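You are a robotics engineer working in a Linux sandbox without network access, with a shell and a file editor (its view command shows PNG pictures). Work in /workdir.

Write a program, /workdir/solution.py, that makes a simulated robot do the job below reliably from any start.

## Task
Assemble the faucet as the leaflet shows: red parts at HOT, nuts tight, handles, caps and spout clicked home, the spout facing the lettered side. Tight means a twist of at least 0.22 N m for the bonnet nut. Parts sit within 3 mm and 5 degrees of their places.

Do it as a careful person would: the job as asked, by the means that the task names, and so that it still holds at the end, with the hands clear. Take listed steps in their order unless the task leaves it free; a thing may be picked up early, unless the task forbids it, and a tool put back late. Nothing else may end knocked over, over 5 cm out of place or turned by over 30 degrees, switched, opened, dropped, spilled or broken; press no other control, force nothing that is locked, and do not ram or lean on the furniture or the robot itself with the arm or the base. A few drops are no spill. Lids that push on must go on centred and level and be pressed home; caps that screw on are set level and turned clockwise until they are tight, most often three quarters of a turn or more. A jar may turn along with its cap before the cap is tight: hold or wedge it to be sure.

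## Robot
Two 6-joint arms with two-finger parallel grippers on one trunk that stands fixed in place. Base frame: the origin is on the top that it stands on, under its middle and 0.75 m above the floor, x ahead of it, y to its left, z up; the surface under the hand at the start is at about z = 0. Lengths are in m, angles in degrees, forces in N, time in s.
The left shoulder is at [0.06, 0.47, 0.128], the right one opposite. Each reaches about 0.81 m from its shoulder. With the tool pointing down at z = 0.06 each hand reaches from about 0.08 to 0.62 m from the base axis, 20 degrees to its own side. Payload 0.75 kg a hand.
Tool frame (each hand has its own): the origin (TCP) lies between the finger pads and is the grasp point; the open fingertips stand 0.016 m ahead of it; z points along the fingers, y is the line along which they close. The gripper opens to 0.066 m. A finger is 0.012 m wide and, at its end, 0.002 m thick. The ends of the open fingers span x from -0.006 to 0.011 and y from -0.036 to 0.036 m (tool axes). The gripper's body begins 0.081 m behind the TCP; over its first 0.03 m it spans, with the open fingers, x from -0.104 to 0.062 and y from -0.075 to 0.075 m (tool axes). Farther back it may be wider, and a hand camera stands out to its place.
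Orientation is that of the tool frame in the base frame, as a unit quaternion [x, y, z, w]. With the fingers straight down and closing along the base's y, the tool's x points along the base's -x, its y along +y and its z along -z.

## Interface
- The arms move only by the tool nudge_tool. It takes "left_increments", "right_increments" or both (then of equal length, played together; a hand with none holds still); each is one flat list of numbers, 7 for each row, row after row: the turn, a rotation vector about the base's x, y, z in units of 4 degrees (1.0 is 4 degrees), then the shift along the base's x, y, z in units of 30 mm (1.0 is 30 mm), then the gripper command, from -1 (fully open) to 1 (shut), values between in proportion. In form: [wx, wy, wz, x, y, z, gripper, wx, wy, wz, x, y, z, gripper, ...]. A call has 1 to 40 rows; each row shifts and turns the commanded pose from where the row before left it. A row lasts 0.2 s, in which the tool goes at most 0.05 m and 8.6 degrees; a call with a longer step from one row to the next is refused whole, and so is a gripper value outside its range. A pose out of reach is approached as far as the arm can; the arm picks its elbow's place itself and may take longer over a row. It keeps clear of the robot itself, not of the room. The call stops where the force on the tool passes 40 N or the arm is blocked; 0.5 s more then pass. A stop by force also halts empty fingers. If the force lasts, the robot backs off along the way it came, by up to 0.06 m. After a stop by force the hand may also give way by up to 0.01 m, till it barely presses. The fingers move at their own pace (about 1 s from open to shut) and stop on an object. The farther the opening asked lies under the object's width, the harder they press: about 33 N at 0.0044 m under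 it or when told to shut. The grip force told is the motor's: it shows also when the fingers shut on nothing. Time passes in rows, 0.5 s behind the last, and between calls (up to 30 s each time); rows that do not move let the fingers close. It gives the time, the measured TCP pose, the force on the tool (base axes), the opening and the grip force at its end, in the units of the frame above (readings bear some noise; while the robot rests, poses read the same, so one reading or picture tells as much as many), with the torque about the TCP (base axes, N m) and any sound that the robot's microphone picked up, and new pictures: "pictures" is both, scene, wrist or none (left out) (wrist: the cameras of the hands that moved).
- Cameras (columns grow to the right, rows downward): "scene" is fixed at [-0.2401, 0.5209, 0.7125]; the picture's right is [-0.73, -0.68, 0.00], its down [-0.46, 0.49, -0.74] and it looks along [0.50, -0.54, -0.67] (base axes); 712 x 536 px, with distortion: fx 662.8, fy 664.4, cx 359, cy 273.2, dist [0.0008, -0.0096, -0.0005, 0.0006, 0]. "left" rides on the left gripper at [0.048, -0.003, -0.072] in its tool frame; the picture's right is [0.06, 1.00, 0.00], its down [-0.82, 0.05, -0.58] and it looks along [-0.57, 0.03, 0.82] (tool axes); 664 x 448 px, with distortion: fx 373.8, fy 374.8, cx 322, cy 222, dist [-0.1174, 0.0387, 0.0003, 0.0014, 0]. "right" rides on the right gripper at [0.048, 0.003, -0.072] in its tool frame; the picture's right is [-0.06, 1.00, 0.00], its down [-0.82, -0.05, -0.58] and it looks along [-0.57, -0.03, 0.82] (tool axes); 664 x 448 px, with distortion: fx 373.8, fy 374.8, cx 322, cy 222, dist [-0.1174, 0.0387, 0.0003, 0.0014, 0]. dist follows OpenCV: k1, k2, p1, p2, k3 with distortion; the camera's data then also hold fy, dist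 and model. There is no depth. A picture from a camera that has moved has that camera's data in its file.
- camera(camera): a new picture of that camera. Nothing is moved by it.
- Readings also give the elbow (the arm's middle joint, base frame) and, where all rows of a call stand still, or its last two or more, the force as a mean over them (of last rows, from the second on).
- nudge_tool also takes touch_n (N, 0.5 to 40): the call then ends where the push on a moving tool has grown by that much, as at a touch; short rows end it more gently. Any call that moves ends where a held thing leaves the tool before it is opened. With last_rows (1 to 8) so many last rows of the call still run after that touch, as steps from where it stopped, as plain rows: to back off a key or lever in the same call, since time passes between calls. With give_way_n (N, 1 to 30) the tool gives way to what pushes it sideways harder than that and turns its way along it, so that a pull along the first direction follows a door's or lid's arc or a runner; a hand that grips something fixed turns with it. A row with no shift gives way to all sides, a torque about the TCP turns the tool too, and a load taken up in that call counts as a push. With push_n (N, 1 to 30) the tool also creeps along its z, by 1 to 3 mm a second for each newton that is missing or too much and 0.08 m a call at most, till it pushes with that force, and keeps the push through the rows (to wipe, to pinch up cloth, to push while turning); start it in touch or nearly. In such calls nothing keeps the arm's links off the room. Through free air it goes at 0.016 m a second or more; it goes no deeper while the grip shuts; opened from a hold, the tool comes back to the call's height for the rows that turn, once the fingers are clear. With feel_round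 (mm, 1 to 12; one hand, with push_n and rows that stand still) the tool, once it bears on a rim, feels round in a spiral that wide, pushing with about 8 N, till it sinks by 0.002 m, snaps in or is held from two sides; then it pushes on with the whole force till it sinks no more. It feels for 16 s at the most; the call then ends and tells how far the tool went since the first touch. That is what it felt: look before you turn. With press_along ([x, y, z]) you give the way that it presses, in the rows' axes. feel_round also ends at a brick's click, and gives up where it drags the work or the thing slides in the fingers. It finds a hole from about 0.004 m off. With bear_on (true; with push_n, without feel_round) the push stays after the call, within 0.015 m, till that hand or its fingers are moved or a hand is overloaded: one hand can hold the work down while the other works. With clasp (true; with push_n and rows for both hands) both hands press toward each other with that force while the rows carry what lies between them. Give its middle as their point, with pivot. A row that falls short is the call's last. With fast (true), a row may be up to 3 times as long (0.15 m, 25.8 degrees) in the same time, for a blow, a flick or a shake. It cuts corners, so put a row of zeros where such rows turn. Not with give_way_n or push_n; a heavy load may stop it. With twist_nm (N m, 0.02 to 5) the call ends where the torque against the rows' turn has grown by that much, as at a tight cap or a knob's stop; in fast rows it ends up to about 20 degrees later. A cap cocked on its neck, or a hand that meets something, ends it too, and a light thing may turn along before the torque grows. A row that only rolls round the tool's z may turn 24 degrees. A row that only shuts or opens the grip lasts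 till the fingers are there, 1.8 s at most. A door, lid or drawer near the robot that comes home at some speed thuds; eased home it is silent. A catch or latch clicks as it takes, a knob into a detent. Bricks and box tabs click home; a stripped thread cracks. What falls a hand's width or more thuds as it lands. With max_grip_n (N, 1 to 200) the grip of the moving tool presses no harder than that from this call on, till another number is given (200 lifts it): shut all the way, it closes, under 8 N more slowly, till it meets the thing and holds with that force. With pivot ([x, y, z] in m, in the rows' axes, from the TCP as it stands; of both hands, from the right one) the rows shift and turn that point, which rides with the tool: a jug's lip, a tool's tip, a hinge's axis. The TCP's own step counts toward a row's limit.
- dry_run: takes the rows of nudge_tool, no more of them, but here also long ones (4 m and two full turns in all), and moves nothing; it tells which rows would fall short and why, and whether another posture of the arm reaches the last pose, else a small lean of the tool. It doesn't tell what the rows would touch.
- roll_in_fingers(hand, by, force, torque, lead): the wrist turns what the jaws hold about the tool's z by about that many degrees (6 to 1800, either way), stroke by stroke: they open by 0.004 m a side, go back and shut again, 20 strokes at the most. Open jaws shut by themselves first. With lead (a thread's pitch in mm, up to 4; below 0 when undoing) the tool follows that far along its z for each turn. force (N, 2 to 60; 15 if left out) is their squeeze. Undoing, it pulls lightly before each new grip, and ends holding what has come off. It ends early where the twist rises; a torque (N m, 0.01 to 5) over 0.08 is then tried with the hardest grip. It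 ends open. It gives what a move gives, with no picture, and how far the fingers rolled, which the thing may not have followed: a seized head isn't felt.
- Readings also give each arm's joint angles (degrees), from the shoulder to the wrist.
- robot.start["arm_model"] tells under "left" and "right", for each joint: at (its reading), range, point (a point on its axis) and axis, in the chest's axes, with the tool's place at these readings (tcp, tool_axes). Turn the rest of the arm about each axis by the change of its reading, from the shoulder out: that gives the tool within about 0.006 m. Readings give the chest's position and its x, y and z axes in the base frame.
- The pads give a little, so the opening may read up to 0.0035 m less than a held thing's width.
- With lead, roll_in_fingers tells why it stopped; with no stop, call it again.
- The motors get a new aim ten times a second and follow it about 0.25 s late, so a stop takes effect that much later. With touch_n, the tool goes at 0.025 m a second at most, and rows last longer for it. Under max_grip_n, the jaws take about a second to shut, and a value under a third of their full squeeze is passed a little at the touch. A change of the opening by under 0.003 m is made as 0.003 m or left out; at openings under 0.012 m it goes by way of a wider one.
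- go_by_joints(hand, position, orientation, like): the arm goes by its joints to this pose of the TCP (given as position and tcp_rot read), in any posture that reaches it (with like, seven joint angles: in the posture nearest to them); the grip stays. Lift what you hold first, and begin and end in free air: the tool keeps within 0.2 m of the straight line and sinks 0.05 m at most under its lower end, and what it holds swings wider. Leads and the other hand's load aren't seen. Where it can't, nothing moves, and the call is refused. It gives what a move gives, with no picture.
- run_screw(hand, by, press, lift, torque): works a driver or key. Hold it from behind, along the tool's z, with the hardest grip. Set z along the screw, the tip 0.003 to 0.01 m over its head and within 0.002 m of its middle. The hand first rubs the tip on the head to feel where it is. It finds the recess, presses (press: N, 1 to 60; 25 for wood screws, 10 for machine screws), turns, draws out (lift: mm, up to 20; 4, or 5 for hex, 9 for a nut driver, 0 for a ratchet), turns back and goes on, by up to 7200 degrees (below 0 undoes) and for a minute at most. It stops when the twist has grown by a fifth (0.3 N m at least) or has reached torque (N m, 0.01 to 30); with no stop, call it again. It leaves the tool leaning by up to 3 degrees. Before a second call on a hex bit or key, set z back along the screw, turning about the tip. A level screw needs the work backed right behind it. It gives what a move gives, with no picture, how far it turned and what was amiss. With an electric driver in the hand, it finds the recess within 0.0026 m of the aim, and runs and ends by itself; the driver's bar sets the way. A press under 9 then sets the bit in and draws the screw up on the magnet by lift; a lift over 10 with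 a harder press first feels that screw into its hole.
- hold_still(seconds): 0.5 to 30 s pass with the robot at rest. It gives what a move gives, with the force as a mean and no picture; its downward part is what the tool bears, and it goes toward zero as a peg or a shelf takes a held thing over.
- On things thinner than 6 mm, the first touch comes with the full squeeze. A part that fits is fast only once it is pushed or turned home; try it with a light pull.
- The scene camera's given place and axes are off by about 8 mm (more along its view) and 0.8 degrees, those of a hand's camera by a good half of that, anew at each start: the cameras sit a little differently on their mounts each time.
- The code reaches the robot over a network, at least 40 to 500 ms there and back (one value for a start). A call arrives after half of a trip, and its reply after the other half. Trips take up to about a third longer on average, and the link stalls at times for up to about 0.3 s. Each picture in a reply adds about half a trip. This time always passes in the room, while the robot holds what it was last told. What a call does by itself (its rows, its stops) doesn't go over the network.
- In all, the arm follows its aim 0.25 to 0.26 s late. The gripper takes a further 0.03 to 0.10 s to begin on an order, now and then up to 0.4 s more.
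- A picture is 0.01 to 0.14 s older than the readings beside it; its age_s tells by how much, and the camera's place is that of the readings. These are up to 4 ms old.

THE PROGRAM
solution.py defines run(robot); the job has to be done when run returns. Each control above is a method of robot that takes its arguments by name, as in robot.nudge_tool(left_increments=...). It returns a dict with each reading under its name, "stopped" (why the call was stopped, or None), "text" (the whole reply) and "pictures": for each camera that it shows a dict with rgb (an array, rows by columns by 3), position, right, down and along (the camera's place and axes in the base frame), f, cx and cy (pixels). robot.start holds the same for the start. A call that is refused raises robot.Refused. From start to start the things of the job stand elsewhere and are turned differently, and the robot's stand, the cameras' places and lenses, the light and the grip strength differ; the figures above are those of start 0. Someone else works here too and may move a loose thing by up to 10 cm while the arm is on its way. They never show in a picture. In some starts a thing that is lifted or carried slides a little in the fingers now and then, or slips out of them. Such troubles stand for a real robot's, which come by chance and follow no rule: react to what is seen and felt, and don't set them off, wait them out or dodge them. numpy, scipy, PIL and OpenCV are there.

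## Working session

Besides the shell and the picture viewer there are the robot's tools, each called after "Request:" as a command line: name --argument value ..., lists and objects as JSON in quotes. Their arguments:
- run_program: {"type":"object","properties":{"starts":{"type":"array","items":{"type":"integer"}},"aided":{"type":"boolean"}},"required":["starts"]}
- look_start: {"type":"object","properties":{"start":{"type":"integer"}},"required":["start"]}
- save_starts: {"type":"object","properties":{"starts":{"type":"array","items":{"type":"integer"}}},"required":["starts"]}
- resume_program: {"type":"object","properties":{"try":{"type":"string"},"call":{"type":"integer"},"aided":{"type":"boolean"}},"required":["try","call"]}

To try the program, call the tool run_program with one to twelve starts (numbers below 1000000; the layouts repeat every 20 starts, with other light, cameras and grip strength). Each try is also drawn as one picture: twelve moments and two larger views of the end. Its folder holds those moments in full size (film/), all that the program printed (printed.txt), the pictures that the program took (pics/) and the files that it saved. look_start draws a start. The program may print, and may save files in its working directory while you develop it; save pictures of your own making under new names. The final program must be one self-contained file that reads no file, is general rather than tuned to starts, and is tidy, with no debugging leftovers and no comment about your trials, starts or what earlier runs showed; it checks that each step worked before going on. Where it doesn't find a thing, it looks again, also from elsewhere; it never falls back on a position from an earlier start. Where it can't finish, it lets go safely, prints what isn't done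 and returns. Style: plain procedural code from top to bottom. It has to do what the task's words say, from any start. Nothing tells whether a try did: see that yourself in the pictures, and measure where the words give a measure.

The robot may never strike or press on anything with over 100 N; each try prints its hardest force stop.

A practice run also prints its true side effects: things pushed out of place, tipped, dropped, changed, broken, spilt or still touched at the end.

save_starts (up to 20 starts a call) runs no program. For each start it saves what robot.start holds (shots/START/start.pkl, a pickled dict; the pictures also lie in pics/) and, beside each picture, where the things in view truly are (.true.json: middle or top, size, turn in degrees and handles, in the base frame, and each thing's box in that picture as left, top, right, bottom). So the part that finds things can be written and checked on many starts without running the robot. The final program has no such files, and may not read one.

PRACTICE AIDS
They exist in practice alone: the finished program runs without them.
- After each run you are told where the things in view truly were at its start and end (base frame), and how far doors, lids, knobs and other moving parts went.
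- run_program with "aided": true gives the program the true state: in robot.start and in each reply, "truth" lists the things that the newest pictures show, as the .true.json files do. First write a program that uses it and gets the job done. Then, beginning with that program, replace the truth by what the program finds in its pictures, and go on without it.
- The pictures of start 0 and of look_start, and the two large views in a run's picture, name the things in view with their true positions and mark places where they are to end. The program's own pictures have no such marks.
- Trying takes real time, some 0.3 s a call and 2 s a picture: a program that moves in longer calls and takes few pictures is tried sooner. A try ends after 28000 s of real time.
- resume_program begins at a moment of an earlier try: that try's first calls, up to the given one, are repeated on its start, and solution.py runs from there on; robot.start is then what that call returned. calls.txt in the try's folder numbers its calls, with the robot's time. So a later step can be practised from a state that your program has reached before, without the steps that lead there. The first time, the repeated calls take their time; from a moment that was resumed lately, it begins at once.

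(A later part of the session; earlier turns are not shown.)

```bash
cd /workdir; cp bak/final4.py solution.py; for d in runs/049_*; do echo "== $d"; grep -E "FELL|\] R |RAKE|raked|TROUBLE|RESULT|Error|after search|PLAN" $d/dev.txt | sed 1,2d | cut -c1-150; done
```

```text
== runs/049_start364
[67 t170] FELL [17.57, 0.04, 15, -8.0, 140]
[77 t193] R None
[85 t209] PLAN spout middle right 33.4 tilt 11 at [ 505. -242.   46.] to [ 469. -442.   29.]
[104 t269] PLAN spout middle right 25.4 tilt 46 at [ 469. -442.   29.] to [315. -66.  60.]
[108 t289] PLAN spout middle right 27.7 tilt 50 at [ 471. -447.   30.] to [315. -66.  60.]
[218 t480] RESULT spout middle True 1.1 0.2 0.1
[218 t480] R None
== runs/049_start368
[67 t165] FELL [2.908, 0.03, 45, 0.0, 180]
[73 t178] R None
[81 t196] PLAN spout middle right 22.3 tilt 39 at [ 356. -290.  116.] to [ 430. -374.   29.]
[85 t233] PLAN spout middle right 31.0 tilt 57 at [ 379. -322.  144.] to [ 430. -374.   29.]
[90 t264] TROUBLE no hand can take the spout as it lies next_move < fetch < mount < attempt
[98 t286] PLAN spout middle right 21.7 tilt 36 at [ 348. -293.  104.] to [ 430. -374.   29.]
[102 t323] PLAN spout middle right 25.0 tilt 46 at [ 360. -324.  118.] to [ 430. -374.   29.]
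[112 t354] TROUBLE the fingers missed the spout close_on < take < fetch < mount < attempt
[126 t409] TROUBLE no hand can take the spout as it lies next_move < fetch < mount < attempt
[172 t603] after search missing []
[172 t603] RAKE spout right [ 519. -270.   13.] 33 [-0.06  0.06  0.  ]
[178 t652] raked [ 2.3  -1.02  5.12  0.38 -0.43 -0.44] F[3.9 0.6 2.7] M[ 0.06 -0.06  0.04] w0.0 g23.4
[179 t653] TROUBLE no hand can take the spout as it lies next_move < fetch < mount < attempt
[187 t666] PLAN spout middle right 25.6 tilt 31 at [ 407. -153.   15.] to [319. -68.  60.]
[202 t738] TROUBLE the right arm cannot place the spout as it holds it best_turn < hover < seat < mount < attempt
[204 t740] TROUBLE the right arm cannot place the spout as it holds it best_turn < put_away < attempt
[204 t740] TROUBLE the right arm cannot place the spout as it holds it best_turn < put_away < attempt
[218 t771] PLAN spout middle right 26.2 tilt 46 at [150. -70.  19.] to [320. -67.  60.]
    if s.n>LIMIT: raise RuntimeError('call limit')
RuntimeError: call limit
== runs/049_start369
[67 t162] FELL [6.876, 0.03, 35, 4.0, 200]
[73 t175] R None
[81 t192] PLAN spout middle right 26.8 tilt 54 at [ 495. -156.   22.] to [308. -69.  60.]
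[85 t233] RAKE spout right [ 490. -265.   13.] 15 [-0.03 -0.07  0.  ]
[91 t263] raked [ 2.35  1.71  2.96  0.58 -1.    0.08] F[4.6 2.9 0.9] M[-0.01  0.07  0.03] w0.0 g25.2
[92 t265] TROUBLE no hand can take the spout as it lies next_move < fetch < mount < attempt
[100 t279] PLAN spout middle right 26.4 tilt 52 at [ 485. -169.   21.] to [308. -69.  60.]
[109 t329] TROUBLE the fingers missed the spout close_on < take < fetch < mount < attempt
[117 t345] PLAN spout middle right 27.1 tilt 55 at [ 485. -169.   20.] to [308. -69.  60.]
[126 t396] TROUBLE the fingers missed the spout close_on < take < fetch < mount < attempt
[134 t411] PLAN spout middle right 60.9 tilt 33 at [ 486. -169.   18.] to [ 404. -380.   29.]
[154 t491] PLAN spout middle right 31.0 tilt 4 at [ 404. -380.   29.] to [ 352. -341.   29.]
[166 t530] TROUBLE the spout slipped out of the fingers check_grip < send < play < travel < put_down < fetch
[174 t542] PLAN spout middle right 29.3 tilt 53 at [ 341. -343.   45.] to [308. -69.  60.]
[178 t579] PLAN spout middle right 30.7 tilt 56 at [ 350. -344.  144.] to [308. -69.  60.]
[182 t599] RAKE spout right [ 415. -403.   13.] 30 [ 0.07 -0.03  0.  ]
[188 t629] raked [-0.07  1.72  1.5  -0.22 -0.18  0.09] F[-4.4  0.3  1.3] M[-0.01 -0.02 -0.04] w0.0 g24.9
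[189 t630] TROUBLE no hand can take the spout as it lies next_move < fetch < mount < attempt
[197 t646] PLAN spout middle right 28.5 tilt 37 at [ 349. -344.   45.] to [ 351. -342.   29.]
[201 t684] PLAN spout middle right 37.1 tilt 35 at [ 355. -346.  148.] to [ 411. -362.   29.]
[206 t714] PLAN spout middle right 44.2 tilt 50 at [ 391. -311.  167.] to [150. -74.  21.]
[210 t733] PLAN spout middle right 54.3 tilt 59 at [ 426. -334.  183.] to [ 412. -361.   29.]
[214 t754] TROUBLE no hand can take the spout as it lies next_move < fetch < mount < attempt
[222 t775] PLAN spout middle right 25.1 tilt 44 at [ 364. -347.   21.] to [308. -69.  60.]
    if s.n>LIMIT: raise RuntimeError('call limit')
RuntimeError: call limit
    if s.n>LIMIT: raise RuntimeError('call limit')
RuntimeError: call limit
== runs/049_start370
[71 t164] FELL [4.908, 0.03, 45, 0.0, 180]
[77 t178] R None
[85 t196] PLAN spout middle right 28.3 tilt 33 at [ 496. -131.   15.] to [313. -67.  60.]
[89 t236] PLAN spout middle right 29.2 tilt 43 at [ 497. -131.   23.] to [313. -67.  60.]
[93 t260] PLAN spout middle right 44.4 tilt 32 at [ 496. -131.   16.] to [ 412. -361.   29.]
[114 t309] PLAN spout middle right 29.2 tilt 46 at [ 412. -361.   29.] to [313. -67.  60.]
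[171 t429] TROUBLE the spout is not where it was refit < approach < swivel < mount < attempt
[192 t531] PLAN spout middle right 25.6 tilt 5 at [ 170. -128.   22.] to [ 170. -134.   21.]
[216 t610] PLAN spout middle right 16.0 tilt 44 at [ 170. -134.   21.] to None
[288 t732] RESULT spout middle True -0.2 0.5 2.0
[288 t732] R None
== runs/049_start375
[72 t169] FELL [4.116, 0.03, 55, 8.0, 180]
[78 t184] R None
[92 t224] PLAN spout middle right 22.3 tilt 36 at [ 316. -331.  110.] to [ 408. -481.   29.]
[96 t262] PLAN spout middle right 22.9 tilt 41 at [ 321. -345.  121.] to [ 408. -481.   29.]
[100 t284] PLAN spout middle right 21.0 tilt 24 at [ 303. -317.   85.] to [ 408. -481.   29.]
[104 t305] TROUBLE the spout is not where it was refit < approach < fetch < mount < attempt
[118 t347] PLAN spout middle right 39.5 tilt 30 at [ 471. -244.   20.] to [ 364. -500.   29.]
[122 t386] PLAN spout middle right 35.5 tilt 15 at [ 475. -247.   20.] to [ 364. -500.   29.]
[126 t409] PLAN spout middle right 36.8 tilt 15 at [ 474. -246.   22.] to [ 364. -500.   29.]
[151 t479] PLAN spout middle right 24.5 tilt 44 at [ 364. -500.   29.] to [ 269. -120.   60.]
    if s.n>LIMIT: raise RuntimeError('call limit')
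RuntimeError: call limit
== runs/049_start377
[67 t167] FELL [inf, 0.03, 15, 8.0, 180]
[67 t167] TROUBLE no place fell < attempt
[121 t231] R no place
[121 t231] PLAN spout middle right 7.0 tilt 34 at [309. -70.  61.] to None
[194 t345] RESULT spout middle True 0.3 0.5 0.7
[194 t345] R None
== runs/049_start378
[68 t164] FELL [4.631, 0.03, 55, 8.0, 180]
[75 t186] R None
[83 t205] PLAN spout middle right 28.5 tilt 59 at [ 494. -138.   21.] to None
[87 t244] PLAN spout middle right 25.2 tilt 51 at [ 497. -133.  123.] to [304. -73.  60.]
[91 t270] RAKE spout right [ 467. -242.   13.] 30 [0.   0.08 0.  ]
[98 t305] raked [ 0.58  1.52 -0.56  0.3  -0.2  -0.26] F[-2.8 -2.6  0.1] M[ 0.02 -0.06  0.04] w0.0 g25.9
[99 t306] TROUBLE no hand can take the spout as it lies next_move < fetch < mount < attempt
[107 t322] RAKE spout right [ 504. -243.    5.] 30 [0.   0.08 0.  ]
[113 t367] raked [-0.57 -1.31 -3.99 -0.08  0.33 -0.2 ] F[-3.5 -3.1 -0.1] M[ 0.05 -0.09  0.05] w0.0 g24.7
[114 t368] TROUBLE no hand can take the spout as it lies next_move < fetch < mount < attempt
[122 t384] PLAN spout middle right 34.2 tilt 16 at [ 460. -120.   12.] to [ 392. -381.   29.]
[143 t453] PLAN spout middle right 25.5 tilt 46 at [ 392. -381.   29.] to [304. -73.  60.]
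[260 t634] RESULT spout middle True -0.3 0.5 0.5
[260 t634] R None
== runs/049_start389
[68 t160] FELL [4.831, 0.03, 45, 0.0, 180]
[74 t174] R None
[82 t192] RAKE spout right [ 518. -272.    5.] 30 [-0.03  0.07  0.  ]
[88 t236] raked [ 5.09 -3.71  2.31 -0.26 -0.16 -0.53] F[ 0.2 -5.   3.9] M[0.01 0.   0.11] w0.0 g25.9
[89 t237] TROUBLE no hand can take the spout as it lies next_move < fetch < mount < attempt
[97 t253] PLAN spout middle right 39.0 tilt 13 at [ 434. -143.   17.] to [ 412. -361.   29.]
[114 t315] PLAN spout middle right 29.0 tilt 46 at [ 412. -361.   29.] to [308. -69.  60.]
[240 t516] RESULT spout middle True 0.1 1.0 1.2
[240 t516] R None
```

```bash
cd /workdir && md5sum solution.py bak/final4.py && wc -l solution.py && python3 -c "import ast;ast.parse(open('solution.py').read());print('parses')" && grep -n -E "#dev|truth|open\(|pickle|np\.load|imwrite|\.save\(" solution.py | head; awk 'length>132' solution.py | wc -l; ls; ls runs 2>/dev/null | tail -5
```

```text
8d0cbe4e5ec2bc89d9e2f4cabc4ad951  solution.py
8d0cbe4e5ec2bc89d9e2f4cabc4ad951  bak/final4.py
2434 solution.py
parses
0
__pycache__
bak
bodyfit.py
build.sh
bundle.py
c.sh
dev.py
devrun.py
ev.py
fit1.py
fit2.py
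fit3.py
fit4.py
fitshape.py
kin.py
last.sh
leadlib.py
m.sh
offline.py
pics
plot.py
pm.sh
prog.py
replay
runs
seg.sh
shots
solution.py
solution_dev.py
solution_drop.py
solution_flip.py
solution_resume.py
src
start0
stiff.py
sum.sh
tmp
tools_mosaic.py
vis.py
049_start370
049_start375
049_start377
049_start378
049_start389
```

```bash
cd /workdir && diff -r bak/c18 src | head -120
```

```text
diff -r bak/c18/65_plan.py src/65_plan.py
196a197,212
> def rake_starts(part, along):
>     """Points just over the table from which the fingertips can draw the part along this direction, each with its merit.
> 
>     A spout can also be hooked from inside its arc."""
>     if part.kind == "spout":
>         centre, depth, line = apply(part.pose, [0, 0, BALANCE[2]]), 0.008, apply(part.pose, spout_line())
>         foremost = (line @ along).argmax()
>         hooks = [(line[foremost], back, 12) for back in (0.02, 0.03) if 2 < foremost < len(line) - 1]
>     else:
>         centre, hooks = middle(part), []
>         depth = ((hull_points(part.kind, part.pose) - centre) @ -along).max()
>     holds = [(centre, behind * (depth + 0.005), 15 * behind) for behind in (1.0, 0.6, 0.2)] + hooks
>     return [(np.array([*point[:2], 0.005 + 2 * BOARD[2] * (board_gap([point])[0] < 0.02)]) - back * along, merit)
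>             for point, back, merit in holds]
> 
> 
200,201d215
<     centre = apply(part.pose, [0, 0, BALANCE[2]]) if part.kind == "spout" else middle(part)
<     foot = np.array([*centre[:2], 0.005 + 2 * BOARD[2] * (board_gap([centre])[0] < 0.02)])
205c219
<     for way in 0.06 * np.c_[COMPASS, np.zeros(len(COMPASS))]:
---
>     for way in (0.08 if part.kind == "spout" else 0.06) * np.c_[COMPASS, np.zeros(len(COMPASS))]:
209,211c223,224
<         depth = ((hull_points(part.kind, part.pose) - centre) @ -unit(way)).max() if part.kind != "spout" else 0.008
<         for behind in (1.0, 0.6, 0.2):
<             tools = np.array([pose(foot - behind * (depth + 0.005) * unit(way), R) @ pose(-TIP) for R in leans])
---
>         for foot, merit in rake_starts(part, unit(way)):
>             tools = np.array([pose(foot, R) @ pose(-TIP) for R in leans])
215c228
<                 options.append((costs.min() - 15 * behind - 400 * min(rooms[-1], 0.06), hand, tools[costs.argmin()], way))
---
>                 options.append((costs.min() - merit - 400 * min(rooms[-1], 0.06), hand, tools[costs.argmin()], way))
217d229
< 
```

```bash
cd /workdir/runs && ls -d 047_* 048_* && ls 048_start509 && echo && cat 048_start509/printed.txt | head && echo && head -8 048_start509/calls.txt | cut -c1-260 && echo && wc -l 047_*/calls.txt 048_*/calls.txt | tail -26 && for d in 047_* 048_*; do echo "$d: $(cat $d/printed.txt | tr '\n' '|' | cut -c1-220)"; done
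```

```text
047_start400
047_start401
047_start402
047_start403
047_start405
047_start407
047_start409
047_start410
047_start413
047_start414
047_start416
047_start417
048_start501
048_start503
048_start504
048_start506
048_start508
048_start509
048_start511
048_start512
048_start514
048_start515
048_start518
048_start519
calls.txt
film
film.png
pics
printed.txt
solution.py

Stopped, because no hand can take the spout as it lies.
Not done: spout (middle).

1 1.6 s nudge_tool
2 4.2 s nudge_tool
3 5.0 s nudge_tool
4 8.3 s nudge_tool
5 9.1 s nudge_tool
6 12.0 s nudge_tool
7 12.8 s nudge_tool
8 15.1 s nudge_tool

   915 047_start400/calls.txt
  1145 047_start401/calls.txt
   917 047_start402/calls.txt
  1019 047_start403/calls.txt
   895 047_start405/calls.txt
   864 047_start407/calls.txt
   943 047_start409/calls.txt
   901 047_start410/calls.txt
   986 047_start413/calls.txt
   920 047_start414/calls.txt
   861 047_start416/calls.txt
  1127 047_start417/calls.txt
   823 048_start501/calls.txt
   989 048_start503/calls.txt
  1163 048_start504/calls.txt
  1114 048_start506/calls.txt
  1196 048_start508/calls.txt
  1374 048_start509/calls.txt
   971 048_start511/calls.txt
   836 048_start512/calls.txt
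  1012 048_start514/calls.txt
   828 048_start515/calls.txt
  1029 048_start518/calls.txt
   990 048_start519/calls.txt
 23818 total
047_start400: 
047_start401: 
047_start402: 
047_start403: 
047_start405: 
047_start407: 
047_start409: 
047_start410: 
047_start413: 
047_start414: 
047_start416: 
047_start417: 
048_start501: 
048_start503: 
048_start504: 
048_start506: 
048_start508: 
048_start509: Stopped, because no hand can take the spout as it lies.|Not done: spout (middle).|
048_start511: 
048_start512: 
048_start514: 
048_start515: 
048_start518: 
048_start519: 
```

```bash
cd /workdir/runs && cat 047_*/calls.txt 048_*/calls.txt | sed -E 's/[-+]?[0-9]+(\.[0-9]+)?(e[-+]?[0-9]+)?/N/g' | cut -c1-200 | sed -E 's/(N, )+/N../g' | sort | uniq -c | sort -rn | head -50
```

```text
  23063 N N s nudge_tool
    424 N N s roll_in_fingers
    331 N N s camera
```

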